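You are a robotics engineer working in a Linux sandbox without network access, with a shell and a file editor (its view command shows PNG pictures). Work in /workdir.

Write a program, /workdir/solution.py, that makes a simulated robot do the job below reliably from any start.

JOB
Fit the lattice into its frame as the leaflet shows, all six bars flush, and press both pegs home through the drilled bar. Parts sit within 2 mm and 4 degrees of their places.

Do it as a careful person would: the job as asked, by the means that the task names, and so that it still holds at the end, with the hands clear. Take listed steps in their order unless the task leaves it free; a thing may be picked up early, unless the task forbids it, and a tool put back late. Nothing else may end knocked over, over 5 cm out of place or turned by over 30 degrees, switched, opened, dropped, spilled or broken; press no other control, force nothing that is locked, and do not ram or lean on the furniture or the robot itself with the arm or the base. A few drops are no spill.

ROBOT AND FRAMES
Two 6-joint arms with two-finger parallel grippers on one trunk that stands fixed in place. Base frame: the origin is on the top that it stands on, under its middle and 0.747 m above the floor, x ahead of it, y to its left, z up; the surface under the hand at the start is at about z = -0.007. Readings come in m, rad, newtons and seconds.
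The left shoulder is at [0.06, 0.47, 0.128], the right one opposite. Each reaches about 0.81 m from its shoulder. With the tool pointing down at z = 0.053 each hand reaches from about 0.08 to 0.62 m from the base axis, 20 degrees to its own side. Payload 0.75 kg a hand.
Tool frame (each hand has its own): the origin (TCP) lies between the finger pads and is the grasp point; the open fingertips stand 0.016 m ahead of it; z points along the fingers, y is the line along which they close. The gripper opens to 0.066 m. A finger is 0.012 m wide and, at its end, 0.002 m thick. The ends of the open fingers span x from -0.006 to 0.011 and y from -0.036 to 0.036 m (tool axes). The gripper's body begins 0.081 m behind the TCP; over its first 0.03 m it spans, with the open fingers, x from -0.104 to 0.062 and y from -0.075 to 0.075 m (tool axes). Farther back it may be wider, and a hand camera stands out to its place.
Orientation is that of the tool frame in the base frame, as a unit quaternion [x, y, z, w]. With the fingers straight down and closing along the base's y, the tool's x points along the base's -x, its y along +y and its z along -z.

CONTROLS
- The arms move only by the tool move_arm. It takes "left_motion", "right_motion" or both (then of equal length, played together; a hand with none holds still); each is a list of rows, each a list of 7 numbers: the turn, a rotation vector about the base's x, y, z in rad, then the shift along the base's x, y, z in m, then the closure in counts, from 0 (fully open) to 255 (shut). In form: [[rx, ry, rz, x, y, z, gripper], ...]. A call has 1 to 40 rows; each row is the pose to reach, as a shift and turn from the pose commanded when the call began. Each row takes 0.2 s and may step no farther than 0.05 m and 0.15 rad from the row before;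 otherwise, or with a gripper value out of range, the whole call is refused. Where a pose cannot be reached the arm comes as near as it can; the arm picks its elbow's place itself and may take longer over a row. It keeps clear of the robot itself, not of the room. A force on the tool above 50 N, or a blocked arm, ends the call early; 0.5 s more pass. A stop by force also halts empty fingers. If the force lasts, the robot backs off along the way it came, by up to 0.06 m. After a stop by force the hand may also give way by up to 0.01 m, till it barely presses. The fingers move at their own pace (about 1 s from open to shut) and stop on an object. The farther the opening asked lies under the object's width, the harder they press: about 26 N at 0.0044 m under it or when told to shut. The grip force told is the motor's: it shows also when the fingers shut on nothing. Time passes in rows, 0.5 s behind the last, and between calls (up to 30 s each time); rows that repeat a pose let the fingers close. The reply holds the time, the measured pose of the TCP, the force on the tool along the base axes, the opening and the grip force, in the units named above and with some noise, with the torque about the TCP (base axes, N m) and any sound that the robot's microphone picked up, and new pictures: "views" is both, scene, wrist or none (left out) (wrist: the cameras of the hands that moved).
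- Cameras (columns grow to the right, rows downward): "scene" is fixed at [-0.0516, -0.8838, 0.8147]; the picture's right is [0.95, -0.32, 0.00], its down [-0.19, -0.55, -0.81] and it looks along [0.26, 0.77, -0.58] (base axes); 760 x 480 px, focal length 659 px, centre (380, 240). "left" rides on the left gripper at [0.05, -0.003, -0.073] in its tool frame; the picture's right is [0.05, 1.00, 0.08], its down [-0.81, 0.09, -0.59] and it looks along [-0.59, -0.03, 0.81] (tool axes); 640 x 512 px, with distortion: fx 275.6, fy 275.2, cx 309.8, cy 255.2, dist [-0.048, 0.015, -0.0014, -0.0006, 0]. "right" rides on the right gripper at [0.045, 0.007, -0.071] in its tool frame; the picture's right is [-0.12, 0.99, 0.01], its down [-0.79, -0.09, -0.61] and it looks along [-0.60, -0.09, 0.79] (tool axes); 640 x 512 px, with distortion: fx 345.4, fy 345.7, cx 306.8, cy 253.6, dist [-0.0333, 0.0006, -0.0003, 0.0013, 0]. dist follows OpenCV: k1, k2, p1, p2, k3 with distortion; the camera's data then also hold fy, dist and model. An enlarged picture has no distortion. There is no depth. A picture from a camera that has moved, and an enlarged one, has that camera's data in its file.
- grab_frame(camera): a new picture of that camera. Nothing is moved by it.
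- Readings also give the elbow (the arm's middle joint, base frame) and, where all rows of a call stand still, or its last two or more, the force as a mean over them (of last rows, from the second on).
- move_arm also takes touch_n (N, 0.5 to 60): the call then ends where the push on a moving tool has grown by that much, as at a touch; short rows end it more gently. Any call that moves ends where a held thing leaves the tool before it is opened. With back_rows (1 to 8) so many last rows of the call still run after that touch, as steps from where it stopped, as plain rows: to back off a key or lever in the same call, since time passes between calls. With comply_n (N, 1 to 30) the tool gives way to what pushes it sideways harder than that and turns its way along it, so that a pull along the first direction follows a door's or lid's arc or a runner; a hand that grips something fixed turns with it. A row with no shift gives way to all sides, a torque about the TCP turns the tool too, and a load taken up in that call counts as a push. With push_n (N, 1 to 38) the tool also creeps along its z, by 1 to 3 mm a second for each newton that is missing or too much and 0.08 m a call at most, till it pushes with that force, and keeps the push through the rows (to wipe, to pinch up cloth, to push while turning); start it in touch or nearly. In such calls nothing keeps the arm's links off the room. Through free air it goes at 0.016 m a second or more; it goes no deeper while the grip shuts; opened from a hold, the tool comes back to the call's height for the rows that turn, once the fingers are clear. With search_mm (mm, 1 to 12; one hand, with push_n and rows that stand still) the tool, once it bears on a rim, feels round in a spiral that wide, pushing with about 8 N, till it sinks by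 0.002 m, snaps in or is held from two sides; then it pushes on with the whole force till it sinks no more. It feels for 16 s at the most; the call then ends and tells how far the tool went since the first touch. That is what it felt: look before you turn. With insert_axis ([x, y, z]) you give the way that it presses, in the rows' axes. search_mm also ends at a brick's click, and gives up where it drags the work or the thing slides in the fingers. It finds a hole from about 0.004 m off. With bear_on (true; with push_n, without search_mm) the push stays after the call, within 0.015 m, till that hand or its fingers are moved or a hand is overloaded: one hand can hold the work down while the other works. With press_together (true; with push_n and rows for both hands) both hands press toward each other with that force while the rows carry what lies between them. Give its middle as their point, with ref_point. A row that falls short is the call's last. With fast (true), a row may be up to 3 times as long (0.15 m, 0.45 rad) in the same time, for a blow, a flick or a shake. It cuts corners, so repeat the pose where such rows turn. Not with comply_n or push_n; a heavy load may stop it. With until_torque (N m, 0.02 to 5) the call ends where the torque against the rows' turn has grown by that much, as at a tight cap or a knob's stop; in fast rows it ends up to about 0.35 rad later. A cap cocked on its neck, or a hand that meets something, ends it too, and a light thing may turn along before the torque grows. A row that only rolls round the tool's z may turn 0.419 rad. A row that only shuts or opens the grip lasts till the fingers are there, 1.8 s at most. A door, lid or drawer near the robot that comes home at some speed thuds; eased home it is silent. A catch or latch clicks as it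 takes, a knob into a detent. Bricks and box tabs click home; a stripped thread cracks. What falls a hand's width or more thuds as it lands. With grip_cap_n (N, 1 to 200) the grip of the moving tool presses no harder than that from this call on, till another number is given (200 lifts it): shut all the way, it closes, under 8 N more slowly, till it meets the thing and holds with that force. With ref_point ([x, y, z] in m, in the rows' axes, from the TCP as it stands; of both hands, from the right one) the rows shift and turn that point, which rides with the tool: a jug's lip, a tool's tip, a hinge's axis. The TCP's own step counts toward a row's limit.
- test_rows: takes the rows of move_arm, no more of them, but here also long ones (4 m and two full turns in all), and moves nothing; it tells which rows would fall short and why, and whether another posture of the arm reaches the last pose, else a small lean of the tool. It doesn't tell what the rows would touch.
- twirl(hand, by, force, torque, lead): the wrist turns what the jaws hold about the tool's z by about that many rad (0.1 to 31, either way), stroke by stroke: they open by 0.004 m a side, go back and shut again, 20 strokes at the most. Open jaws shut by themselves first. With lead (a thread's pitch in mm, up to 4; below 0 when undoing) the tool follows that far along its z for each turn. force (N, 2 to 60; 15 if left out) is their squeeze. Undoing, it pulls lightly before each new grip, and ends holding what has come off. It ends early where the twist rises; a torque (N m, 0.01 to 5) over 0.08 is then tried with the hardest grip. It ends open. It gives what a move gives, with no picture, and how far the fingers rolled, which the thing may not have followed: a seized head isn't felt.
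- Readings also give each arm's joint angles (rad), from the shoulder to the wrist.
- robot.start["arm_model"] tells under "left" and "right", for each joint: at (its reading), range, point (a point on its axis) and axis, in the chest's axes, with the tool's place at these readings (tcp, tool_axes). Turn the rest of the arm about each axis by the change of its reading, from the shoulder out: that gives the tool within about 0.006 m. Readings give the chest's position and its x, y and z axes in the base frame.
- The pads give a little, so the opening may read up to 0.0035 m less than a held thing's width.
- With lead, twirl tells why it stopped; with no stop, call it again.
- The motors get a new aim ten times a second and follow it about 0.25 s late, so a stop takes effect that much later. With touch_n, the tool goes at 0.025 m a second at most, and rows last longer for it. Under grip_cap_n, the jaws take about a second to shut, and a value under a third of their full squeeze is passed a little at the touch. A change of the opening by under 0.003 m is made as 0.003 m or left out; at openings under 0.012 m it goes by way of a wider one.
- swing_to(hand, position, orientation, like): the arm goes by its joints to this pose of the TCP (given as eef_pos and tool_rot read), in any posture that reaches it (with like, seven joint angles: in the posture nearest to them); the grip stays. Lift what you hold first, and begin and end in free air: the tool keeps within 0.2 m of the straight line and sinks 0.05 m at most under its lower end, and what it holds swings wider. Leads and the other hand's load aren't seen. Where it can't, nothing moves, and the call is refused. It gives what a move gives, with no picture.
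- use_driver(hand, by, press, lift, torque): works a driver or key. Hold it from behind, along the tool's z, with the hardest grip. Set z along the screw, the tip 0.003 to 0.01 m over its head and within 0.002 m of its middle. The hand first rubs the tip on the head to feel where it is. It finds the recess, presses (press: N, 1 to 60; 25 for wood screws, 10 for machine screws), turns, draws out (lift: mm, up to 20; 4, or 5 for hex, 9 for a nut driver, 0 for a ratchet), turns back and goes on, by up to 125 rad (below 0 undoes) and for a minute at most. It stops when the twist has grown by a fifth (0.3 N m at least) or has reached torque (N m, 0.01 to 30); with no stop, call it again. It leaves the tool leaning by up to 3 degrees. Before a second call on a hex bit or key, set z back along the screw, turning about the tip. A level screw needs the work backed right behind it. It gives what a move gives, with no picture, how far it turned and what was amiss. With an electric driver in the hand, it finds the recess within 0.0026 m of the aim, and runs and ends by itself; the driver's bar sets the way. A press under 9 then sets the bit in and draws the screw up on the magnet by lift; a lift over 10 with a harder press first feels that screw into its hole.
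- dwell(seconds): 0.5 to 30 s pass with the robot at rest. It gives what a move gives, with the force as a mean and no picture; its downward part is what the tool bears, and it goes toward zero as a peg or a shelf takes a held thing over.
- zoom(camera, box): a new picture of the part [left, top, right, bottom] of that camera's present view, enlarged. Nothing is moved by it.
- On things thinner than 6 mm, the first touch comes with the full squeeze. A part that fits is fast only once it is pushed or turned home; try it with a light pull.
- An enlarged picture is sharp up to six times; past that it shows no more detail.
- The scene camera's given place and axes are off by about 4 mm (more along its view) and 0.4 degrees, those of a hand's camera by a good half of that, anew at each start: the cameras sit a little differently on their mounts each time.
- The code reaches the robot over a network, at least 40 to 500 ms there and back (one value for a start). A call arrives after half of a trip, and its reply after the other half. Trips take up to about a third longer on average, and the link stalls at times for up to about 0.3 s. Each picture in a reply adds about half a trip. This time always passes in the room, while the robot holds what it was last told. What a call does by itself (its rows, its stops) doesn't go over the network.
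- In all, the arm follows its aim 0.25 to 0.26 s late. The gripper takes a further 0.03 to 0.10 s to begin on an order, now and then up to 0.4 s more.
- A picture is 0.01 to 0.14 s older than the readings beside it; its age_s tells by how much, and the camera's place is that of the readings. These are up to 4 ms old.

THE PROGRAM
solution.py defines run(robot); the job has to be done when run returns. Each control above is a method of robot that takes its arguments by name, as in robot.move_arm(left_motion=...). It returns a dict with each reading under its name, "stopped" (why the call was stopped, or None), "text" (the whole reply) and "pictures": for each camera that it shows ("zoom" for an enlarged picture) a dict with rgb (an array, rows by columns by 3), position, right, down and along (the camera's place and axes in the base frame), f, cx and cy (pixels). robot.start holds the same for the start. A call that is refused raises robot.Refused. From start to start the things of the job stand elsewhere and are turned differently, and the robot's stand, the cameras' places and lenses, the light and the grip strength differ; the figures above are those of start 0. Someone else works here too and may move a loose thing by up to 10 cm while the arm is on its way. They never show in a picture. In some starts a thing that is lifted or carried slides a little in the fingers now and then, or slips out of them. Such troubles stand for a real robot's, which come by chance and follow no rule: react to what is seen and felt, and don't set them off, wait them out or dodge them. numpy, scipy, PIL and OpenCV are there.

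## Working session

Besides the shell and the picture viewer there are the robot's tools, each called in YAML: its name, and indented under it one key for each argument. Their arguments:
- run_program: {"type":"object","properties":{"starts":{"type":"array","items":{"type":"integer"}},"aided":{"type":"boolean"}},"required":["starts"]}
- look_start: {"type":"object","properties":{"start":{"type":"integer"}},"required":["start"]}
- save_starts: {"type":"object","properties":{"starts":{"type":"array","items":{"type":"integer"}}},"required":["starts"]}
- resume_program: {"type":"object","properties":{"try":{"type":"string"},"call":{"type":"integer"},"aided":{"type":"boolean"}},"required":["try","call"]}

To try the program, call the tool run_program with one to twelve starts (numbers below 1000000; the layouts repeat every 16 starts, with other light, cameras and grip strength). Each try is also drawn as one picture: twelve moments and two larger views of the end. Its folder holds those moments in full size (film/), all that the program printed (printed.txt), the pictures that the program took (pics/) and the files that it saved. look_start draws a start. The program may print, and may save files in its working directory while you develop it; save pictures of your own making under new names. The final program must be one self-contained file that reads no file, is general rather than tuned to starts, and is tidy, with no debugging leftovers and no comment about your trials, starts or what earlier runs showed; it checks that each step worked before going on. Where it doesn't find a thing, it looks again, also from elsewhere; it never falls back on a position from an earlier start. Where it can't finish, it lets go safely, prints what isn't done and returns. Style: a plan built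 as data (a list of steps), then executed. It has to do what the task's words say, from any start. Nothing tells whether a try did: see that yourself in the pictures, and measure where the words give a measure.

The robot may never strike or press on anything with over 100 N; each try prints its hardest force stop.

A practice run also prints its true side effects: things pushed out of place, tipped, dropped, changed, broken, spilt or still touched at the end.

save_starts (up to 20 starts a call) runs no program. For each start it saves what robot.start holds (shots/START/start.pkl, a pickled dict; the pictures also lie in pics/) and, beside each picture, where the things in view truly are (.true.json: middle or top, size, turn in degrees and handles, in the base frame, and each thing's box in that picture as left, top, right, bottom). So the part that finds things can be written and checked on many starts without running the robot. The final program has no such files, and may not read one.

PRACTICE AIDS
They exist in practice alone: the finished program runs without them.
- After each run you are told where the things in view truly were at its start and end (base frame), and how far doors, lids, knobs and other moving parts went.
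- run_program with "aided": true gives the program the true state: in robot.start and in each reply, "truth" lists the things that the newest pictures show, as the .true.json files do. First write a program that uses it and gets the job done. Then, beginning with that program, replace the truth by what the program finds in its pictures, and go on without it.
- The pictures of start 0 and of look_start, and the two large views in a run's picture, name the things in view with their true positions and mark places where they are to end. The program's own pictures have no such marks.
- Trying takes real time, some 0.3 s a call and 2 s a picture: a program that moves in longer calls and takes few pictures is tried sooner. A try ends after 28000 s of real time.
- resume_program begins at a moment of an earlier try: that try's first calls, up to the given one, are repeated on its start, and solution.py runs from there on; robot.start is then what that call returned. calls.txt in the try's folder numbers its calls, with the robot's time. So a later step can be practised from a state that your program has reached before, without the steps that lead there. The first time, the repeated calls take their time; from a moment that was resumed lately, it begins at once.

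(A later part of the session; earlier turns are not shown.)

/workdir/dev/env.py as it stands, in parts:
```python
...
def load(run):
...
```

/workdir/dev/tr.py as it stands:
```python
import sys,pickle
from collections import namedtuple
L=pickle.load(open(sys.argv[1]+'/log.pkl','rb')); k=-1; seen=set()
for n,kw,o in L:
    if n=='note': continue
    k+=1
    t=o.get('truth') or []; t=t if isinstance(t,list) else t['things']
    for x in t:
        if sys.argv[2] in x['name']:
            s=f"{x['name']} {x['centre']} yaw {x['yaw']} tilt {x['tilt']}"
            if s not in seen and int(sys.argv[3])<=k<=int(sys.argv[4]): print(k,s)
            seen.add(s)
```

```bash
cd /workdir && cat > dev/txt.py <<'E'
import sys,pickle,numpy as np
L=pickle.load(open(sys.argv[1]+'/log.pkl','rb')); k=-1
for n,kw,o in L:
    if n=='note': continue
    k+=1
    if int(sys.argv[2])<=k<=int(sys.argv[3]):
        a='left' if 'left_motion' in kw else 'right'
        t=o.get('text','')
        print(k,a,len(kw.get(a+'_motion',[])),o.get(a+'_eef_pos'),o.get(a+'_ft_force'),o.get(a+'_joint angles'),o.get('stopped'),o.get('heard'),t[:int(sys.argv[4]) if len(sys.argv)>4 else 0])
E
python3 dev/txt.py runs/054_start2 154 162 250; python3 dev/txt.py runs/054_start5 156 163 100;  python3 dev/txt.py runs/054_start5 274 316 0
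```

```text
154 left 10 [0.2619, 0.294, 0.0919] [-3.3, 4.9, -1.5] [0.782, -0.087, 0.0, 2.155, -0.093, 1.222, -1.335] None None clock: 438.2
left_eef_pos: [0.2619, 0.294, 0.0919]
left_tool_rot: [0.878, 0.472, 0.02, -0.083]
left_ft_force: [-3.3, 4.9, -1.5]
left_mean force: [-4.12, 4.68, -1.21]
left_torque: [-0.12, -0.05, 0.12]
left_opening: 0.0656
left_gripper_force: 0.1
left_
155 left 28 [0.2524, 0.3232, 0.0919] [6.3, -1.4, 0.1] [0.265, -0.12, 0.0, 2.293, 0.497, 1.272, 0.737] None None clock: 447.0
left_eef_pos: [0.2524, 0.3232, 0.0919]
left_tool_rot: [-0.328, 0.907, -0.124, -0.234]
left_ft_force: [6.3, -1.4, 0.1]
left_torque: [0.02, 0.02, -0.17]
left_opening: 0.0146
left_gripper_force: 0.2
left_joint angles: [0.265, -0.12, 0.0, 2.
156 left 13 [0.2459, 0.3402, 0.0975] [5.2, 1.9, 0.7] [0.068, -0.628, 0.0, 2.77, 0.941, 0.81, 1.489] None None clock: 450.2
left_eef_pos: [0.2459, 0.3402, 0.0975]
left_tool_rot: [0.791, -0.49, 0.312, 0.19]
left_ft_force: [5.2, 1.9, 0.7]
left_torque: [0.1, -0.08, -0.23]
left_opening: 0.0146
left_gripper_force: 0.0
left_joint angles: [0.068, -0.628, 0.0, 2.77, 
157 left 8 [0.2447, 0.3406, 0.085] [0.8, 1.6, 3.9] [0.07, -0.592, 0.0, 2.801, 0.993, 0.768, 1.424] None None clock: 451.3
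left_eef_pos: [0.2447, 0.3406, 0.085]
left_tool_rot: [0.794, -0.486, 0.311, 0.19]
left_ft_force: [0.8, 1.6, 3.9]
left_torque: [0.0, 0.12, -0.02]
left_opening: 0.0146
left_gripper_force: 0.0
left_joint angles: [0.07, -0.592, 0.0, 2.801, 0
158 left 10 [0.2447, 0.3407, 0.0842] [0.6, 0.7, 3.7] [0.07, -0.59, 0.0, 2.803, 0.997, 0.764, 1.421] None None clock: 452.2
left_eef_pos: [0.2447, 0.3407, 0.0842]
left_tool_rot: [0.794, -0.486, 0.311, 0.19]
left_ft_force: [0.6, 0.7, 3.7]
left_torque: [0.0, 0.08, -0.03]
left_opening: 0.0146
left_gripper_force: 0.1
left_joint angles: [0.07, -0.59, 0.0, 2.803, 0
159 left 12 [0.2447, 0.3407, 0.0842] [1.2, 0.9, 3.3] [0.07, -0.59, 0.0, 2.803, 0.997, 0.764, 1.421] None None clock: 452.9
left_eef_pos: [0.2447, 0.3407, 0.0842]
left_tool_rot: [0.794, -0.486, 0.311, 0.19]
left_ft_force: [1.2, 0.9, 3.3]
left_torque: [-0.02, 0.1, -0.03]
left_opening: 0.0146
left_gripper_force: 0.1
left_joint angles: [0.07, -0.59, 0.0, 2.803, 
160 left 12 [0.2447, 0.3407, 0.0842] [1.2, 1.6, 2.9] [0.07, -0.59, 0.0, 2.803, 0.997, 0.764, 1.421] None None clock: 453.7
left_eef_pos: [0.2447, 0.3407, 0.0842]
left_tool_rot: [0.794, -0.486, 0.311, 0.19]
left_ft_force: [1.2, 1.6, 2.9]
left_torque: [0.02, 0.08, -0.02]
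left_opening: 0.0146
left_gripper_force: 0.0
left_joint angles: [0.07, -0.59, 0.0, 2.803, 
161 left 12 [0.2447, 0.3407, 0.0842] [0.1, 1.2, 3.7] [0.07, -0.59, 0.0, 2.803, 0.997, 0.764, 1.421] None None clock: 454.5
left_eef_pos: [0.2447, 0.3407, 0.0842]
left_tool_rot: [0.794, -0.486, 0.311, 0.19]
left_ft_force: [0.1, 1.2, 3.7]
left_torque: [0.01, 0.12, -0.02]
left_opening: 0.0146
left_gripper_force: 0.1
left_joint angles: [0.07, -0.59, 0.0, 2.803, 
162 left 2 [0.2445, 0.341, 0.0838] [0.1, 3.6, 1.1] [0.07, -0.59, 0.0, 2.803, 0.991, 0.764, 1.421] None None clock: 455.7
left_eef_pos: [0.2445, 0.341, 0.0838]
left_tool_rot: [0.795, -0.487, 0.31, 0.189]
left_ft_force: [0.1, 3.6, 1.1]
left_mean force: [0.15, 2.18, 1.9]
left_torque: [-0.02, 0.0, -0.1]
left_opening: 0.0
left_gripper_force: 16.1
left_joint ang
156 left 29 [0.4149, 0.177, 0.0949] [11.8, -4.7, -1.5] [0.382, 0.63, 0.0, 1.325, 0.775, 1.63, 0.984] None None clock: 473.7
left_eef_pos: [0.4149, 0.177, 0.0949]
left_tool_rot: [-0.327, 0.844, -0.16, -0.393]
lef
157 left 3 [0.4188, 0.1792, 0.0965] [10.7, -3.4, -2.7] [0.328, 0.532, 0.0, 1.539, 0.935, 1.438, 1.063] None None clock: 475.1
left_eef_pos: [0.4188, 0.1792, 0.0965]
left_tool_rot: [-0.446, 0.768, -0.224, -0.4]
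lef
158 left 8 [0.4177, 0.1773, 0.041] [2.8, -0.8, 3.8] [0.335, 0.607, 0.0, 1.611, 0.967, 1.312, 0.967] None None clock: 477.4
left_eef_pos: [0.4177, 0.1773, 0.041]
left_tool_rot: [-0.464, 0.762, -0.229, -0.388]
le
159 left 3 [0.4143, 0.1692, 0.0293] [-1.4, 1.9, 2.3] [0.353, 0.634, 0.0, 1.613, 0.983, 1.29, 0.946] None None clock: 478.9
left_eef_pos: [0.4143, 0.1692, 0.0293]
left_tool_rot: [-0.461, 0.763, -0.229, -0.391]
l
160 left 3 [0.4149, 0.1657, 0.0258] [2.1, 5.4, 14.6] [0.361, 0.634, 0.0, 1.621, 0.995, 1.262, 0.953] None None clock: 480.1
left_eef_pos: [0.4149, 0.1657, 0.0258]
left_tool_rot: [-0.47, 0.76, -0.231, -0.386]
lef
161 left 3 [0.4154, 0.1654, 0.0258] [-5.3, 6.7, 14.2] [0.361, 0.634, 0.0, 1.621, 0.997, 1.26, 0.955] None None clock: 481.5
left_eef_pos: [0.4154, 0.1654, 0.0258]
left_tool_rot: [-0.472, 0.758, -0.232, -0.386]
l
162 left 3 [0.4162, 0.165, 0.0254] [-9.3, 8.8, 14.9] [0.361, 0.635, 0.0, 1.62, 0.997, 1.257, 0.96] None None clock: 482.7
left_eef_pos: [0.4162, 0.165, 0.0254]
left_tool_rot: [-0.473, 0.758, -0.232, -0.385]
le
163 left 2 [0.4162, 0.165, 0.0254] [-10.0, 8.8, 14.3] [0.361, 0.635, 0.0, 1.62, 0.997, 1.257, 0.96] None None clock: 484.0
left_eef_pos: [0.4162, 0.165, 0.0254]
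left_tool_rot: [-0.473, 0.758, -0.232, -0.385]
le
274 right 5 [0.4275, -0.0661, 0.0698] [-0.7, -0.1, -5.3] [1.079, 0.714, 0.0, 1.185, -0.759, 1.307, -1.408] None None 
275 right 27 [0.4523, -0.0488, 0.1111] [-2.2, -3.1, -6.0] [0.852, 1.15, 0.0, 0.033, -0.093, 1.96, 0.442] None None 
276 right 9 [0.453, -0.0472, 0.1117] [-0.9, -0.4, -2.6] [0.864, 1.15, 0.0, 0.031, -0.133, 1.953, 0.527] None None 
277 right 28 [0.4529, -0.0472, 0.1098] [-5.3, -7.3, -3.5] [0.864, 1.15, 0.0, 0.04, -0.133, 1.95, 0.527] stopped in row 28 (right hand): the arm was blocked; the commanded pose is now the measured one None 
278 right 17 [0.449, -0.0503, 0.1108] [-0.7, -1.4, -5.1] [0.867, 1.148, 0.0, 0.038, -0.134, 1.974, 0.527] None None 
279 left 13 [0.2455, 0.6546, 0.2987] [-2.9, -5.1, -5.9] [-0.824, -0.284, 0.0, 1.635, 0.054, 1.812, -2.372] None None 
280 left 7 [0.2433, 0.5148, 0.2967] [4.3, 2.3, 4.5] [-0.281, -0.518, 0.0, 1.826, 0.042, 1.854, -1.838] None None 
281 left 7 [0.2425, 0.387, 0.3014] [-3.4, 3.8, -6.3] [0.384, -0.475, 0.0, 1.78, 0.045, 1.862, -1.169] None None 
282 left 7 [0.2389, 0.2587, 0.2956] [-4.2, 4.7, -5.4] [0.833, -0.229, 0.0, 1.593, 0.049, 1.812, -0.712] None None 
283 left 7 [0.2434, 0.1288, 0.2971] [-3.2, 8.2, -6.4] [1.018, 0.058, 0.0, 1.276, 0.12, 1.716, -0.52] None None 
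284 left 11 [0.2552, 0.4329, 0.2345] [5.3, -0.9, 4.6] [0.136, -0.52, 0.0, 2.037, 0.052, 1.644, -0.342] None None 
285 right 26 [0.4438, -0.0526, 0.1247] [-8.3, -8.2, -8.8] [0.871, 1.114, 0.0, 0.061, -0.134, 1.993, 0.531] None None 
286 right 20 [0.4425, -0.0535, 0.1263] [2.7, 2.6, -1.9] [0.871, 1.114, 0.0, 0.056, -0.134, 2.002, 0.529] None None 
287 right 17 [0.4422, -0.0538, 0.1264] [0.9, 0.3, -3.0] [0.871, 1.114, 0.0, 0.056, -0.134, 2.004, 0.518] None None 
288 right 15 [0.4415, -0.0548, 0.1292] [-0.8, -0.1, -3.4] [0.871, 1.114, 0.0, 0.045, -0.134, 2.014, 0.506] None None 
289 right 15 [0.4412, -0.0548, 0.1306] [-8.3, -9.3, -9.3] [0.871, 1.108, 0.0, 0.051, -0.134, 2.014, 0.499] None None 
290 right 5 [0.4411, -0.0542, 0.135] [-6.3, -7.1, -6.2] [0.871, 1.098, 0.0, 0.054, -0.131, 2.011, 0.497] None None 
291 right 10 [0.4411, -0.0541, 0.135] [1.2, 1.8, -0.6] [0.871, 1.098, 0.0, 0.054, -0.131, 2.011, 0.497] None None 
292 right 33 [0.4413, -0.0533, 0.1387] [2.6, 3.6, 0.4] [0.871, 1.1, 0.0, 0.04, -0.127, 2.012, 0.497] None None 
293 right 37 [0.442, -0.0521, 0.1373] [-6.5, -7.8, -8.2] [0.871, 1.082, 0.0, 0.08, -0.126, 1.988, 0.497] None None 
294 right 37 [0.4416, -0.0516, 0.141] [-5.1, -5.9, -7.0] [0.871, 1.082, 0.0, 0.065, -0.124, 1.995, 0.499] None None 
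295 right 40 [0.442, -0.0506, 0.144] [-5.8, -7.1, -7.9] [0.871, 1.065, 0.0, 0.089, -0.12, 1.979, 0.503] None None 
296 right 40 [0.4415, -0.0506, 0.1443] [1.2, 2.0, -2.4] [0.871, 1.065, 0.0, 0.087, -0.119, 1.981, 0.511] None None 
297 right 2 [0.4423, -0.0503, 0.1574] [8.4, 8.6, 7.5] [0.871, 1.066, 0.0, 0.037, -0.12, 1.995, 0.511] None None 
298 right 40 [0.4433, -0.05, 0.1511] [-6.6, -7.5, -6.2] [0.869, 1.066, 0.0, 0.063, -0.12, 1.983, 0.511] None None 
299 right 17 [0.4431, -0.0497, 0.1533] [3.9, 6.4, 2.4] [0.869, 1.065, 0.0, 0.058, -0.119, 1.983, 0.511] None None 
300 right 4 [0.4427, -0.0512, 0.1523] [6.6, 9.6, 6.4] [0.867, 1.075, 0.0, 0.037, -0.119, 1.998, 0.511] None None 
301 right 4 [0.4424, -0.0516, 0.1492] [7.3, 9.7, 7.5] [0.867, 1.082, 0.0, 0.037, -0.115, 2.002, 0.511] None None 
302 right 4 [0.4419, -0.0521, 0.1442] [4.6, 7.0, 5.4] [0.867, 1.089, 0.0, 0.04, -0.113, 2.005, 0.511] None None 
303 right 4 [0.4422, -0.0526, 0.1414] [5.2, 6.9, 5.6] [0.867, 1.091, 0.0, 0.044, -0.117, 2.005, 0.511] None None 
304 right 4 [0.4404, -0.0531, 0.1366] [-1.2, -1.9, 1.5] [0.867, 1.101, 0.0, 0.038, -0.112, 2.014, 0.511] None None 
305 right 4 [0.4395, -0.0538, 0.1273] [7.2, 7.6, 6.0] [0.867, 1.115, 0.0, 0.045, -0.112, 2.018, 0.513] None None 
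306 right 4 [0.4395, -0.0538, 0.1272] [7.8, 8.9, 6.5] [0.867, 1.119, 0.0, 0.04, -0.112, 2.019, 0.513] None None 
307 right 4 [0.4389, -0.0548, 0.1188] [3.6, 4.9, 2.5] [0.867, 1.122, 0.0, 0.063, -0.112, 2.018, 0.513] None None 
308 right 4 [0.4387, -0.0554, 0.1126] [2.3, 2.8, 0.6] [0.867, 1.131, 0.0, 0.07, -0.113, 2.016, 0.513] None None 
309 right 4 [0.4371, -0.056, 0.1146] [7.8, 9.0, 6.7] [0.867, 1.143, 0.0, 0.037, -0.112, 2.037, 0.513] None None 
310 right 4 [0.4363, -0.0576, 0.1085] [7.2, 9.4, 6.2] [0.867, 1.154, 0.0, 0.037, -0.113, 2.044, 0.513] None None 
311 right 4 [0.4363, -0.0576, 0.1085] [8.4, 8.7, 6.5] [0.867, 1.154, 0.0, 0.037, -0.113, 2.044, 0.513] None None 
312 right 4 [0.4353, -0.0583, 0.0984] [-3.5, -5.1, -2.8] [0.866, 1.162, 0.0, 0.058, -0.108, 2.04, 0.515] None None 
313 right 4 [0.4351, -0.0582, 0.0975] [-5.1, -5.8, -2.6] [0.866, 1.162, 0.0, 0.061, -0.108, 2.039, 0.515] None None 
314 right 4 [0.4342, -0.0598, 0.0963] [8.1, 9.8, 6.1] [0.866, 1.176, 0.0, 0.037, -0.11, 2.056, 0.515] None None 
315 right 4 [0.4341, -0.0606, 0.0936] [7.3, 9.2, 5.8] [0.866, 1.182, 0.0, 0.037, -0.113, 2.059, 0.515] None None 
316 right 9 [0.4336, -0.0602, 0.0844] [-0.4, -0.6, -4.2] [0.866, 1.126, 0.0, 0.183, -0.106, 1.991, 0.522] None None 
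```

```bash
cd /workdir && cat > dev/elb.py <<'E'
import glob,pickle,numpy as np
for f in sorted(glob.glob('runs/0[2-9]*/log.pkl')):
    try: L=pickle.load(open(f,'rb'))
    except Exception as e: continue
    lo={'left':9,'right':9}; hi=dict(left=0,right=0); k=-1; at={}
    for n,kw,o in L:
        if n=='note': continue
        k+=1
        for a in lo:
            if a+'_motion' in kw and a+'_joint angles' in o:
                e=o[a+'_joint angles'][3]
                if e<lo[a]: lo[a]=e; at[a]=k
                hi[a]=max(hi[a],e)
    s=L[0][2]['right_joint angles'][3]
    if min(lo.values())<0.42 or max(hi.values())>2.68: print(f[5:-8],lo,at,hi,'start',s)
L=pickle.load(open(f,'rb')); print(L[0][2]['arm_model']['right']['range'])
import collections
print(sorted(round(pickle.load(open(f,'rb'))[0][2]['right_joint angles'][3],2) for f in glob.glob('runs/04[4-7]*/log.pkl')))
E
python3 dev/elb.py
```

```text
020_start16 {'left': 1.058, 'right': 0.906} {'right': 46, 'left': 106} {'left': 2.784, 'right': 2.354} start 1.737
020_start20 {'left': 1.033, 'right': 1.038} {'right': 54, 'left': 131} {'left': 2.801, 'right': 2.15} start 1.183
020_start24 {'left': 0.696, 'right': 1.103} {'right': 37, 'left': 148} {'left': 2.712, 'right': 2.545} start 1.517
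020_start25 {'left': 1.075, 'right': 1.031} {'right': 129, 'left': 10} {'left': 2.712, 'right': 2.231} start 1.25
020_start27 {'left': 0.983, 'right': 1.054} {'right': 63, 'left': 156} {'left': 2.815, 'right': 2.121} start 1.004
021_start18 {'left': 0.976, 'right': 0.99} {'right': 136, 'left': 163} {'left': 2.815, 'right': 2.039} start 1.737
025_start16 {'left': 1.051, 'right': 0.902} {'right': 46, 'left': 7} {'left': 2.786, 'right': 2.414} start 1.737
025_start18 {'left': 0.934, 'right': 1.038} {'right': 18, 'left': 134} {'left': 2.819, 'right': 2.033} start 1.737
025_start28 {'left': 1.049, 'right': 1.028} {'right': 18, 'left': 8} {'left': 2.833, 'right': 2.527} start 1.253
025_start34 {'left': 0.981, 'right': 1.026} {'right': 115, 'left': 131} {'left': 2.82, 'right': 2.021} start 0.771
025_start7 {'left': 0.862, 'right': 1.031} {'right': 115, 'left': 203} {'left': 2.803, 'right': 2.159} start 1.735
028_start28 {'left': 1.052, 'right': 1.035} {'right': 18, 'left': 8} {'left': 2.84, 'right': 2.033} start 1.253
028_start36 {'left': 1.044, 'right': 1.047} {'right': 19, 'left': 126} {'left': 2.798, 'right': 2.147} start 0.915
029_start43 {'left': 0.995, 'right': 1.044} {'right': 45, 'left': 130} {'left': 2.803, 'right': 2.178} start 0.824
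029_start44 {'left': 1.061, 'right': 1.038} {'right': 53, 'left': 10} {'left': 2.841, 'right': 2.025} start 1.211
029_start48 {'left': 1.059, 'right': 0.88} {'right': 46, 'left': 38} {'left': 2.766, 'right': 2.417} start 0.499
029_start50 {'left': 0.913, 'right': 1.093} {'right': 18, 'left': 136} {'left': 2.808, 'right': 2.019} start 0.672
029_start52 {'left': 1.012, 'right': 1.042} {'right': 18, 'left': 142} {'left': 2.794, 'right': 2.145} start 0.792
030_start55 {'left': 0.913, 'right': 0.984} {'right': 155, 'left': 174} {'left': 2.798, 'right': 2.122} start 0.319
030_start59 {'left': 1.025, 'right': 1.052} {'right': 47, 'left': 137} {'left': 2.801, 'right': 2.173} start 0.653
030_start60 {'left': 1.122, 'right': 1.035} {'right': 75, 'left': 8} {'left': 2.833, 'right': 2.021} start 1.278
031_start64 {'left': 1.059, 'right': 0.913} {'right': 44, 'left': 9} {'left': 2.775, 'right': 2.419} start 0.363
031_start66 {'left': 0.974, 'right': 1.007} {'right': 135, 'left': 151} {'left': 2.805, 'right': 2.044} start 1.737
031_start68 {'left': 1.007, 'right': 1.11} {'right': 106, 'left': 132} {'left': 2.798, 'right': 2.155} start 1.112
031_start71 {'left': 0.812, 'right': 1.007} {'right': 118, 'left': 135} {'left': 2.796, 'right': 2.124} start 0.581
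032_start4 {'left': 1.03, 'right': 1.033} {'right': 158, 'left': 184} {'left': 2.796, 'right': 2.147} start 1.229
032_start7 {'left': 0.906, 'right': 0.689} {'right': 186, 'left': 202} {'left': 2.798, 'right': 2.128} start 1.735
033_start0 {'left': 1.042, 'right': 0.876} {'right': 64, 'left': 8} {'left': 2.765, 'right': 2.417} start 0.23
033_start11 {'left': 1.037, 'right': 1.052} {'right': 20, 'left': 159} {'left': 2.801, 'right': 2.175} start 0.941
033_start12 {'left': 1.054, 'right': 1.049} {'right': 55, 'left': 8} {'left': 2.834, 'right': 2.021} start 1.166
034_start16 {'left': 1.049, 'right': 0.909} {'right': 46, 'left': 7} {'left': 2.77, 'right': 2.412} start 1.737
034_start18 {'left': 0.927, 'right': 1.016} {'right': 156, 'left': 174} {'left': 2.806, 'right': 2.039} start 1.737
034_start20 {'left': 1.059, 'right': 1.038} {'right': 54, 'left': 153} {'left': 2.801, 'right': 2.152} start 1.183
034_start27 {'left': 1.019, 'right': 1.042} {'right': 45, 'left': 162} {'left': 2.803, 'right': 2.173} start 1.004
034_start28 {'left': 1.058, 'right': 1.072} {'right': 142, 'left': 124} {'left': 2.838, 'right': 2.264} start 1.253
035_start75 {'left': 1.019, 'right': 1.038} {'right': 72, 'left': 192} {'left': 2.801, 'right': 2.225} start 0.511
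035_start76 {'left': 1.054, 'right': 0.977} {'right': 111, 'left': 10} {'left': 2.826, 'right': 2.063} start 1.304
035_start78 {'left': 1.061, 'right': 1.035} {'right': 19, 'left': 120} {'left': 2.601, 'right': 2.782} start 0.569
046_start142 {'left': 1.059, 'right': 1.084} {'right': 155, 'left': 136} {'left': 2.375, 'right': 2.742} start 0.483
053_start11 {'left': 0.963, 'right': 1.059} {'right': 61, 'left': 169} {'left': 2.801, 'right': 2.176} start 0.941
053_start12 {'left': 1.073, 'right': 1.03} {'right': 20, 'left': 130} {'left': 2.843, 'right': 2.033} start 1.166
053_start2 {'left': 0.913, 'right': 1.058} {'right': 18, 'left': 130} {'left': 2.805, 'right': 2.026} start 0.511
053_start4 {'left': 1.016, 'right': 1.051} {'right': 20, 'left': 132} {'left': 2.794, 'right': 2.143} start 1.229
053_start6 {'left': 1.018, 'right': 0.653} {'right': 95, 'left': 54} {'left': 2.71, 'right': 2.056} start 1.737
054_start0 {'left': 1.03, 'right': 0.895} {'right': 44, 'left': 8} {'left': 2.836, 'right': 2.414} start 0.23
054_start12 {'left': 1.065, 'right': 1.058} {'right': 73, 'left': 10} {'left': 2.861, 'right': 2.019} start 1.166
054_start2 {'left': 1.049, 'right': 1.077} {'right': 55, 'left': 8} {'left': 2.82, 'right': 2.026} start 0.511
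054_start4 {'left': 1.047, 'right': 0.74} {'right': 254, 'left': 9} {'left': 2.793, 'right': 2.152} start 1.229
054_start5 {'left': 0.236, 'right': 0.031} {'right': 276, 'left': 455} {'left': 2.419, 'right': 2.384} start 0.258
[[-3.05433, 3.05433], [-1.81514, 1.22173], [0.0, 0.0], [0.03491, 3.10669], [-3.05433, 3.05433], [-1.8326, 2.19911], [-3.05433, 3.05433]]
[0.34, 0.48, 0.53, 0.54, 0.55, 0.71, 0.71, 0.72, 0.79, 0.79, 1.02, 1.16, 1.22, 1.23, 1.26, 1.27, 1.29, 1.31, 1.44, 1.45, 1.57, 1.74, 1.74, 1.74, 2.02]
```

```bash
cd /workdir && cat > dev/elb2.py <<'E'
import glob,pickle,numpy as np,sys
for f in sys.argv[1:]:
    L=pickle.load(open('runs/'+f+'/log.pkl','rb')); k=-1; out=[]; last=''
    for i,(n,kw,o) in enumerate(L):
        if n=='note': last=kw['tag']; continue
        k+=1
        for a in ('left','right'):
            if a+'_motion' in kw and a+'_joint angles' in o:
                j=o[a+'_joint angles']
                if j[3]>2.72:
                    nxt=L[i+1][1].get('tag','') if i+1<len(L) else ''
                    out.append(f"{k}:{last}>{nxt} e={j[3]} s={j[1]} w={j[5]} p={np.round(o[a+'_eef_pos'],3).tolist()}")
    print(f); print('   '+'\n   '.join(out[:7]))
E
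python3 dev/elb2.py 035_start75 035_start76 035_start78 046_start142 053_start2 053_start4 053_start12 034_start16 032_start7
```

```text
035_start75
   187:peg>block e=2.758 s=-0.798 w=0.874 p=[0.111, 0.313, 0.076]
   188:peg> e=2.773 s=-0.744 w=0.81 p=[0.112, 0.309, 0.066]
   189:peg>grasp e=2.801 s=-0.648 w=0.688 p=[0.114, 0.302, 0.047]
   190:grasp> e=2.801 s=-0.646 w=0.689 p=[0.114, 0.303, 0.047]
   191:grasp> e=2.73 s=-0.749 w=0.859 p=[0.114, 0.304, 0.078]
   220:peg>grasp e=2.756 s=-0.616 w=0.843 p=[0.074, 0.311, 0.049]
   221:grasp> e=2.756 s=-0.614 w=0.841 p=[0.076, 0.311, 0.048]
035_start76
   193:peg>block e=2.789 s=-0.747 w=0.695 p=[0.218, 0.354, 0.077]
   194:peg> e=2.812 s=-0.681 w=0.606 p=[0.222, 0.352, 0.064]
   195:peg>grasp e=2.826 s=-0.576 w=0.483 p=[0.231, 0.35, 0.047]
   196:grasp> e=2.826 s=-0.572 w=0.483 p=[0.232, 0.351, 0.047]
   197:grasp> e=2.754 s=-0.677 w=0.651 p=[0.231, 0.35, 0.077]
035_start78
   81:bar>bar e=2.737 s=-0.562 w=0.798 p=[0.166, -0.328, 0.05]
   82:room> e=2.761 s=-0.475 w=0.681 p=[0.173, -0.327, 0.032]
   83:room>grasp e=2.782 s=-0.375 w=0.567 p=[0.176, -0.324, 0.013]
   84:grasp> e=2.782 s=-0.372 w=0.565 p=[0.178, -0.324, 0.013]
   85:grasp> e=2.735 s=-0.49 w=0.73 p=[0.177, -0.326, 0.04]
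046_start142
   96:room> e=2.723 s=-0.417 w=0.632 p=[0.191, -0.288, 0.048]
   97:room>grasp e=2.742 s=-0.326 w=0.517 p=[0.193, -0.28, 0.03]
   98:grasp>width e=2.742 s=-0.325 w=0.515 p=[0.193, -0.28, 0.03]
053_start2
   125:peg>block e=2.751 s=-0.803 w=0.845 p=[0.194, 0.361, 0.082]
   126:peg> e=2.777 s=-0.77 w=0.78 p=[0.197, 0.362, 0.071]
   127:peg>grasp e=2.803 s=-0.686 w=0.67 p=[0.203, 0.358, 0.054]
   128:grasp>width e=2.805 s=-0.682 w=0.668 p=[0.202, 0.357, 0.054]
   129:width> e=2.73 s=-0.77 w=0.826 p=[0.202, 0.356, 0.084]
053_start4
   127:peg>block e=2.751 s=-0.764 w=0.867 p=[0.136, 0.322, 0.073]
   128:peg> e=2.77 s=-0.707 w=0.791 p=[0.138, 0.317, 0.061]
   129:peg>grasp e=2.794 s=-0.614 w=0.679 p=[0.14, 0.312, 0.044]
   130:grasp>width e=2.794 s=-0.613 w=0.679 p=[0.142, 0.312, 0.044]
   131:width> e=2.724 s=-0.71 w=0.836 p=[0.142, 0.312, 0.074]
   162:peg>grasp e=2.737 s=-0.567 w=0.824 p=[0.104, 0.309, 0.047]
   163:grasp>width e=2.738 s=-0.562 w=0.822 p=[0.104, 0.31, 0.045]
053_start12
   125:peg>block e=2.801 s=-0.78 w=0.637 p=[0.221, 0.362, 0.076]
   126:peg> e=2.822 s=-0.719 w=0.559 p=[0.225, 0.361, 0.064]
   127:peg>grasp e=2.84 s=-0.606 w=0.435 p=[0.232, 0.357, 0.046]
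   128:grasp>width e=2.843 s=-0.606 w=0.426 p=[0.232, 0.356, 0.046]
   129:width> e=2.77 s=-0.709 w=0.604 p=[0.23, 0.354, 0.076]
   164:peg> e=2.73 s=-0.681 w=0.897 p=[0.223, 0.466, 0.065]
   165:peg>grasp e=2.766 s=-0.618 w=0.792 p=[0.226, 0.464, 0.047]
034_start16
   149:peg>block e=2.73 s=-0.667 w=0.766 p=[0.221, 0.374, 0.069]
   150:peg> e=2.737 s=-0.614 w=0.7 p=[0.226, 0.369, 0.06]
   151:peg>grasp e=2.765 s=-0.536 w=0.59 p=[0.231, 0.368, 0.044]
   152:grasp> e=2.765 s=-0.529 w=0.588 p=[0.23, 0.368, 0.042]
   182:peg> e=2.738 s=-0.668 w=0.894 p=[0.19, 0.376, 0.06]
   183:peg>grasp e=2.766 s=-0.597 w=0.796 p=[0.193, 0.375, 0.044]
   184:grasp> e=2.77 s=-0.597 w=0.789 p=[0.193, 0.375, 0.043]
032_start7
   197:peg>block e=2.738 s=-0.794 w=0.885 p=[0.176, 0.348, 0.081]
   198:peg> e=2.765 s=-0.759 w=0.827 p=[0.178, 0.348, 0.07]
   199:peg>grasp e=2.796 s=-0.672 w=0.705 p=[0.184, 0.344, 0.052]
   200:grasp> e=2.798 s=-0.672 w=0.703 p=[0.183, 0.345, 0.051]
   201:grasp> e=2.726 s=-0.766 w=0.866 p=[0.18, 0.343, 0.082]
```

```bash
cd /workdir && for s in 3 13; do echo "=== $s"; awk '/TEST DROP/{f=1} f' runs/054_start$s/trace.txt | grep -E "TROUBLE|lost|grasp|width|^[0-9]+ peg |pressed|plan|seen|dark|held" | cut -c1-150 | head -48; python3 dev/tr.py runs/054_start$s peg 120 600 | head -20; done
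```

```text
=== 3
150 TROUBLE TEST DROP
167 lost [1.7,1.69,1.64,1.64] [332.8,158.1,-0.] 90.0
167 plan lost 2.22 left 40.0 [0.37,-0.67,-0.64] -0.6
171 lost [1.73,1.73,1.73,1.73] [332.9,158.2,-0.2] 89.0
171 plan lost 3.73 left -40.0 [0.38,-0.67,-0.63] 0.1
173 peg 0.91/51 [0.2,0.4,0.8,-3.1,4.6,0.]
175 grasp [-0.5,-1.18,-0.02,-0.34,1.83,0.95]
176 width 6.8
179 held 0.79/44 [-0.8,0.,1.,-11.3,-10.7,0.]
183 held 0.77/43 [0.6,0.1,-0.6,15.5,13.1,0.]
211 held 0.78/32 [-2.,0.2,0.9,0.6,152.8,-0.7]
211 seen [5.9,17.3,-11.3]
213 held 0.82/27 [-0.5,0.5,-0.5,-6.1,2.8,-0.]
213 seen [-6.5,14.4,-25.3]
224 plan press right 0.4 0.0
226 dark 0.72
226 peg 0.58/14 [-0.6,-0.5,2.4,31.1,-44.,-0.4]
232 pressed [0.,0.,-5.3] [0.5,-0.9,2.4] False
233 TROUBLE the peg is not home
248 plan press right 0.0 0.0
249 dark 0.71
249 peg 0.62/16 [-0.,-0.1,4.2,5.7,-2.6,-0.]
254 pressed [0.,0.,-5.6] [1.2,1.5,3.] False
255 TROUBLE the peg is not home
270 plan press right 0.0 0.0
271 dark 0.74
271 peg 0.73/16 [-0.,0.,-0.1,0.6,-1.9,-0.]
276 pressed [0.,0.,-5.8] [1.,0.6,3.4] False
277 TROUBLE the peg is not home
292 plan press right 0.0 0.0
293 dark 0.73
293 peg 0.61/17 [-0.,0.2,6.8,-16.1,1.9,0.]
299 pressed [0.,0.,-11.4] [-0.2,-0.7,1.4] False
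300 TROUBLE the peg is not home
315 plan press right 0.0 0.0
316 dark 0.73
316 peg 0.77/20 [-0.2,-0.1,3.9,7.3,-11.7,0.]
321 pressed [0.,0.,-5.3] [1.,1.6,3.1] False
322 TROUBLE the peg is not home
337 plan press right 0.0 0.0
338 dark 0.72
338 peg 0.75/21 [-0.1,0.2,6.9,-13.7,-0.4,0.]
345 pressed [0.,0.,-10.1] [2.,1.3,1.5] False
346 TROUBLE the peg is not home
361 plan press right 0.0 0.0
362 dark 0.69
362 peg 0.62/16 [0.1,-0.,4.5,1.8,6.6,0.]
367 pressed [0.,0.,-5.7] [0.1,0.4,3.3] False
147 dark peg [0.298, 0.322, 0.023] yaw 46.0 tilt 0
148 dark peg [0.299, 0.323, 0.053] yaw 45.0 tilt 1
148 dark peg [0.337, 0.339, 0.023] yaw 135.0 tilt 0
148 peg block [0.318, 0.331, 0.005] yaw 22.0 tilt 0
149 dark peg [0.314, 0.185, 0.075] yaw 26.0 tilt 1
150 dark peg [0.327, 0.162, -0.001] yaw 30.0 tilt 90
176 dark peg [0.325, 0.16, -0.001] yaw 31.0 tilt 90
177 dark peg [0.33, 0.164, 0.028] yaw 33.0 tilt 90
178 dark peg [0.335, 0.15, 0.046] yaw 45.0 tilt 98
179 dark peg [0.335, 0.146, 0.047] yaw 45.0 tilt 97
180 dark peg [0.338, 0.085, 0.037] yaw 82.0 tilt 121
181 dark peg [0.338, 0.032, 0.036] yaw 112.0 tilt 138
182 dark peg [0.34, 0.027, 0.035] yaw 116.0 tilt 138
183 dark peg [0.341, 0.017, 0.045] yaw 120.0 tilt 138
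184 dark peg [0.343, 0.01, 0.046] yaw 124.0 tilt 138
185 dark peg [0.344, 0.002, 0.045] yaw 128.0 tilt 138
186 dark peg [0.344, -0.006, 0.044] yaw 131.0 tilt 138
187 dark peg [0.342, -0.011, 0.038] yaw 135.0 tilt 138
188 dark peg [0.343, -0.023, 0.038] yaw 139.0 tilt 139
189 dark peg [0.341, -0.034, 0.037] yaw 144.0 tilt 139
=== 13
134 TROUBLE TEST DROP
151 lost [1.76,1.73,1.73,1.7] [352.7,95.1,-3.4] 86.0
151 plan lost 2.36 left 40.0 [-0.49,-0.53,-0.69] 1.3
155 lost [1.78,1.77,1.77,1.77] [353.,95.5,-3.5] 87.0
155 plan lost 2.8 left 50.0 [0.43,0.42,-0.8] 1.4
157 peg 0.96/54 [0.6,0.1,-0.6,-4.9,-12.5,-0.]
159 grasp [1.7,0.4,-0.,-1.2,-6.8,5.1]
160 width 6.4
162 held 0.91/51 [-0.8,0.4,0.9,3.8,3.2,-0.]
163 held 0.91/51 [-0.2,0.1,0.1,-3.2,1.1,-0.]
170 held 0.87/33 [-0.1,-0.1,3.,8.7,-1.,0.]
170 seen [-1.4,0.4,-6.]
171 held 0.88/23 [0.9,0.1,-3.3,-1.5,-78.1,0.7]
171 seen [-0.6,-1.9,-19.1]
181 plan press right 0.4 0.0
183 dark 0.43
183 peg 0.85/22 [0.1,0.2,3.7,-8.3,1.6,0.]
189 pressed [0.,0.,-0.55] [0.3,0.4,16.3] True
190 plan peg left 0.0 10.0 [-41.1,-56.]
192 peg 0.94/32 [0.2,-0.1,0.,-0.5,1.1,-0.2]
193 peg 0.91/31 [0.2,0.1,0.2,-0.6,1.3,0.]
195 grasp [0.1,-0.8,-0.5,0.1,-4.4,-4.9]
196 width 6.4
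199 TROUBLE TEST DROP
215 lost [1.34,1.19,1.17,1.15] [314.4,-41.4,-1.2] 87.0
215 plan lost 13.97 right 40.0 [0.65,0.37,-0.66] -3.2
219 lost [1.4,1.33,1.15,1.03] [317.3,-39.8,-4.6] 88.0
219 plan lost 13.18 right 40.0 [0.71,0.21,-0.67] -3.4
221 peg 0.95/36 [-0.,0.4,0.4,-0.3,-1.1,0.]
223 grasp [-2.5,13.3,19.,34.9,-33.5,25.2]
224 grasp [10.8,6.3,16.9,33.1,-31.4,-4.9]
225 grasp [10.9,6.2,16.9,31.5,-31.7,-1.3]
226 width 0.0
226 TROUBLE the hand has no proper grip on the peg
246 lost [1.3,1.29,1.25,1.25] [322.4,-41.,-3.7] 73.0
246 plan lost 11.79 right 40.0 [0.5,0.21,-0.84] -3.1
250 lost [1.44,1.43,1.4,1.36] [325.7,-39.9,-3.6] 84.0
250 plan lost 17.25 right -30.0 [0.81,0.14,-0.57] -3.6
252 peg 0.00/0 [0.,0.,0.,0.,0.,0.]
252 TROUBLE the peg is not where it was
271 lost [1.42,1.35,1.34,1.29] [325.6,-40.3,-2.4] 79.0
271 plan lost 10.37 right 40.0 [0.58,0.23,-0.78] -2.9
275 lost [1.38,1.34,1.32,1.28] [325.7,-39.7,-3.8] 93.0
275 plan lost 15.58 right 40.0 [0.75,0.06,-0.66] -3.4
277 peg 0.86/32 [0.3,0.1,0.8,12.2,-2.5,-0.]
279 grasp [-6.2,10.6,16.,21.3,-30.4,23.4]
280 grasp [-6.1,10.6,16.,18.9,-30.9,29.2]
281 grasp [-6.,10.6,16.,13.6,-32.1,31.6]
131 dark peg [0.336, 0.233, 0.019] yaw 121.0 tilt 1
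132 dark peg [0.302, 0.256, 0.018] yaw 56.0 tilt 0
132 dark peg [0.337, 0.235, 0.047] yaw 122.0 tilt 1
133 dark peg [0.334, 0.076, 0.07] yaw 94.0 tilt 2
134 dark peg [0.352, 0.093, -0.005] yaw 134.0 tilt 90
160 dark peg [0.352, 0.092, -0.005] yaw 134.0 tilt 90
161 dark peg [0.351, 0.095, 0.023] yaw 134.0 tilt 90
162 dark peg [0.324, -0.187, 0.068] yaw -130.0 tilt 176
163 dark peg [0.325, -0.192, 0.05] yaw -129.0 tilt 177
164 dark peg [0.324, -0.192, 0.039] yaw -129.0 tilt 177
165 dark peg [0.325, -0.191, 0.034] yaw -129.0 tilt 177
166 dark peg [0.326, -0.192, 0.034] yaw -129.0 tilt 178
167 dark peg [0.326, -0.192, 0.033] yaw -129.0 tilt 178
168 dark peg [0.324, -0.191, 0.03] yaw -129.0 tilt 177
169 dark peg [0.324, -0.19, 0.031] yaw -129.0 tilt 177
170 dark peg [0.323, -0.192, 0.022] yaw -129.0 tilt 179
171 dark peg [0.324, -0.192, 0.012] yaw -129.0 tilt 179
175 dark peg [0.324, -0.192, 0.012] yaw -128.0 tilt 179
179 dark peg [0.323, -0.191, 0.012] yaw -128.0 tilt 179
180 dark peg [0.323, -0.191, 0.012] yaw -128.0 tilt 180
```

```bash
cd /workdir && python3 dev/txt.py runs/054_start3 171 184 0; python3 dev/txt.py runs/054_start5 270 275 0; grep -n "test_rows\|swing_to" -r dev/*.py | head; sed -n 1,75p src/a_geo.py
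```

```text
171 left 10 [0.349, 0.1798, 0.0855] [-5.6, 7.3, -1.4] [0.84, 0.407, 0.0, 1.51, -0.108, 1.463, -1.347] None None 
172 left 15 [0.3045, 0.1897, 0.0973] [6.1, -3.7, -1.0] [0.663, -0.152, 0.0, 2.512, 1.752, 0.367, -2.065] None None 
173 left 9 [0.3062, 0.1935, 0.0344] [1.3, -0.9, 4.5] [0.668, 0.073, 0.0, 2.585, 2.4, 0.494, -2.717] None None 
174 left 2 [0.3082, 0.185, 0.0295] [-2.8, 4.1, 3.2] [0.688, 0.108, 0.0, 2.56, 2.428, 0.497, -2.747] None None 
175 left 4 [0.3157, 0.1731, 0.0174] [-2.9, 4.1, 3.4] [0.707, 0.185, 0.0, 2.515, 2.494, 0.518, -2.803] None None 
176 left 2 [0.3138, 0.1714, 0.0174] [-4.5, 2.5, 2.6] [0.707, 0.188, 0.0, 2.515, 2.478, 0.531, -2.803] None None 
177 left 7 [0.3177, 0.1752, 0.0457] [-0.9, 0.5, -6.2] [0.698, 0.072, 0.0, 2.499, 2.297, 0.415, -2.601] None None 
178 left 40 [0.32, 0.1574, 0.0622] [-2.3, 5.1, 0.7] [0.857, 0.019, 0.0, 2.372, 1.679, 0.04, -1.716] None None 
179 left 4 [0.3194, 0.1535, 0.0627] [-2.2, 4.1, 1.1] [0.869, 0.024, 0.0, 2.365, 1.681, 0.03, -1.696] None None 
180 left 40 [0.3358, 0.0805, 0.0636] [-4.1, 7.6, 0.5] [1.058, 0.335, 0.0, 1.733, 2.794, -0.812, -2.175] None None 
181 left 40 [0.3459, 0.0245, 0.062] [-6.2, 10.1, -0.5] [1.03, 0.656, 0.0, 1.145, 3.06, -1.309, -1.892] None None 
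182 left 40 [0.3485, 0.0194, 0.0614] [-5.4, 10.5, -1.3] [1.031, 0.688, 0.0, 1.089, 3.06, -1.34, -1.826] None None 
183 left 29 [0.3492, 0.0095, 0.0715] [-2.3, 4.5, -2.1] [1.038, 0.689, 0.0, 1.052, 3.061, -1.344, -1.745] None None 
184 left 40 [0.3509, 0.0023, 0.072] [-6.6, 11.5, -1.0] [1.044, 0.723, 0.0, 0.993, 3.063, -1.374, -1.679] None None 
270 right 4 [0.4268, -0.0647, 0.0312] [-2.2, -3.4, 35.2] [1.077, 0.777, 0.0, 1.199, -0.759, 1.258, -1.356] None None 
271 right 4 [0.4268, -0.0647, 0.0311] [0.5, 5.8, 39.6] [1.077, 0.777, 0.0, 1.199, -0.761, 1.257, -1.354] None None 
272 right 2 [0.4266, -0.0656, 0.0314] [2.0, 3.2, -0.1] [1.079, 0.77, 0.0, 1.216, -0.77, 1.246, -1.353] None None 
273 right 2 [0.4268, -0.0656, 0.0315] [4.2, 10.2, 1.0] [1.079, 0.768, 0.0, 1.218, -0.773, 1.244, -1.349] None None 
274 right 5 [0.4275, -0.0661, 0.0698] [-0.7, -0.1, -5.3] [1.079, 0.714, 0.0, 1.185, -0.759, 1.307, -1.408] None None 
275 right 27 [0.4523, -0.0488, 0.1111] [-2.2, -3.1, -6.0] [0.852, 1.15, 0.0, 0.033, -0.093, 1.96, 0.442] None None 
dev/an1.py:26:    if n=='swing_to': p=np.array(kw['position']);R=Ro.from_quat(kw['orientation']).as_matrix()
dev/an5.py:20:        if n=='swing_to' and kw['hand']=='left': p=np.array(kw['position']);R=Ro.from_quat(kw['orientation']).as_matrix(); Q=[];C=[];Tq=[];continue
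dev/an6.py:9:        if n=='swing_to' and kw['hand']==h: p=np.array(kw['position']);R=Ro.from_quat(kw['orientation']).as_matrix()
dev/exp1.py:7:        o=s.r.swing_to(hand=s.h,position=list(map(float,p)),orientation=Ro.from_matrix(R).as_quat().tolist()); s.p=np.array(p,float);s.R=R; return o
dev/exp1.py:23:        print(r.test_rows(left_motion=[[0,0,0,0,-0.1*i,0,0] for i in range(1,4)]))
dev/exp7.py:12:            r=robot.test_rows(left_motion=[np.roll(gap(T,arm.command),3).tolist()+[170.] for T in P])
dev/kin.py:32:        s.o=o=s.r.swing_to(hand=s.h,position=list(map(float,p)),orientation=Ro.from_matrix(R).as_quat().tolist()); s.p=np.array(p,float);s.R=R; return o
"""Fits a six-bar lattice into its frame and pegs it.

The hand cameras map the table and calibrate both arms against the frame. Every part is then
measured from close by, picked, measured again in the hand, seated and checked in a picture.
"""
import contextlib
import itertools
from collections import namedtuple

import cv2
import numpy as np
from scipy.spatial.transform import Rotation

# Proportions of the kit, as fractions of the frame's side. The side itself is measured.
WIDTH, HEIGHT, RAIL, SPACING, NOTCH, LAP = 0.0634, 0.0975, 0.0761, 0.229, 0.0652, 0.0768
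UPPER_CUT, LOWER_CUT = 0.0483, 0.0499
HOLE_AT, HOLE_RADIUS, PEG_RADIUS, PEG_LENGTH = 0.462, 0.0168, 0.016, 0.144
BLOCK, PEG_AT, PEG_FOOT = (0.339, 0.153, 0.085), 0.085, 0.0425

BARS = ('pale', 'brown', 'drilled')
TOPPLED, UPTURNED = 'toppled ', 'upturned '  # put before the kind of a bar that lies on its side, or upside down
STATES = ('', TOPPLED, UPTURNED)
NAMES = {state + kind: f'{state}{kind} bar' for state in STATES for kind in BARS}
NAMES.update(peg='peg', block='peg block', frame='frame')


class Trouble(Exception):
    """A step did not work out."""


def cheapest(options):
    """Of tuples that begin with a cost, the one that costs least."""
    return min(options, key=lambda option: option[0])


def best_first(matches):
    """Tuples that begin with a rating, from the highest down."""
    return sorted(matches, key=lambda match: -match[0])


# ---------------------------------------------------------------- poses (4 x 4 matrices)

def turn(vector):
    return cv2.Rodrigues(np.asarray(vector, float))[0]


def turn_of(R):
    return Rotation.from_matrix(R).as_rotvec()


def pose(R, p=(0, 0, 0)):
    T = np.eye(4)
    T[:3, :3], T[:3, 3] = R, p
    return T


def flat(x, y, z, yaw=0.0):
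    return pose(turn([0, 0, yaw]), [x, y, z])


def inv(T):
    return pose(T[:3, :3].T, -T[:3, :3].T @ T[:3, 3])


def apply(T, points):
    return np.asarray(points) @ T[:3, :3].T + T[:3, 3]


def shifted(T, shift):
    return pose(T[:3, :3], T[:3, 3] + shift)


def raised(T, dz):
    return shifted(T, [0, 0, dz])
```

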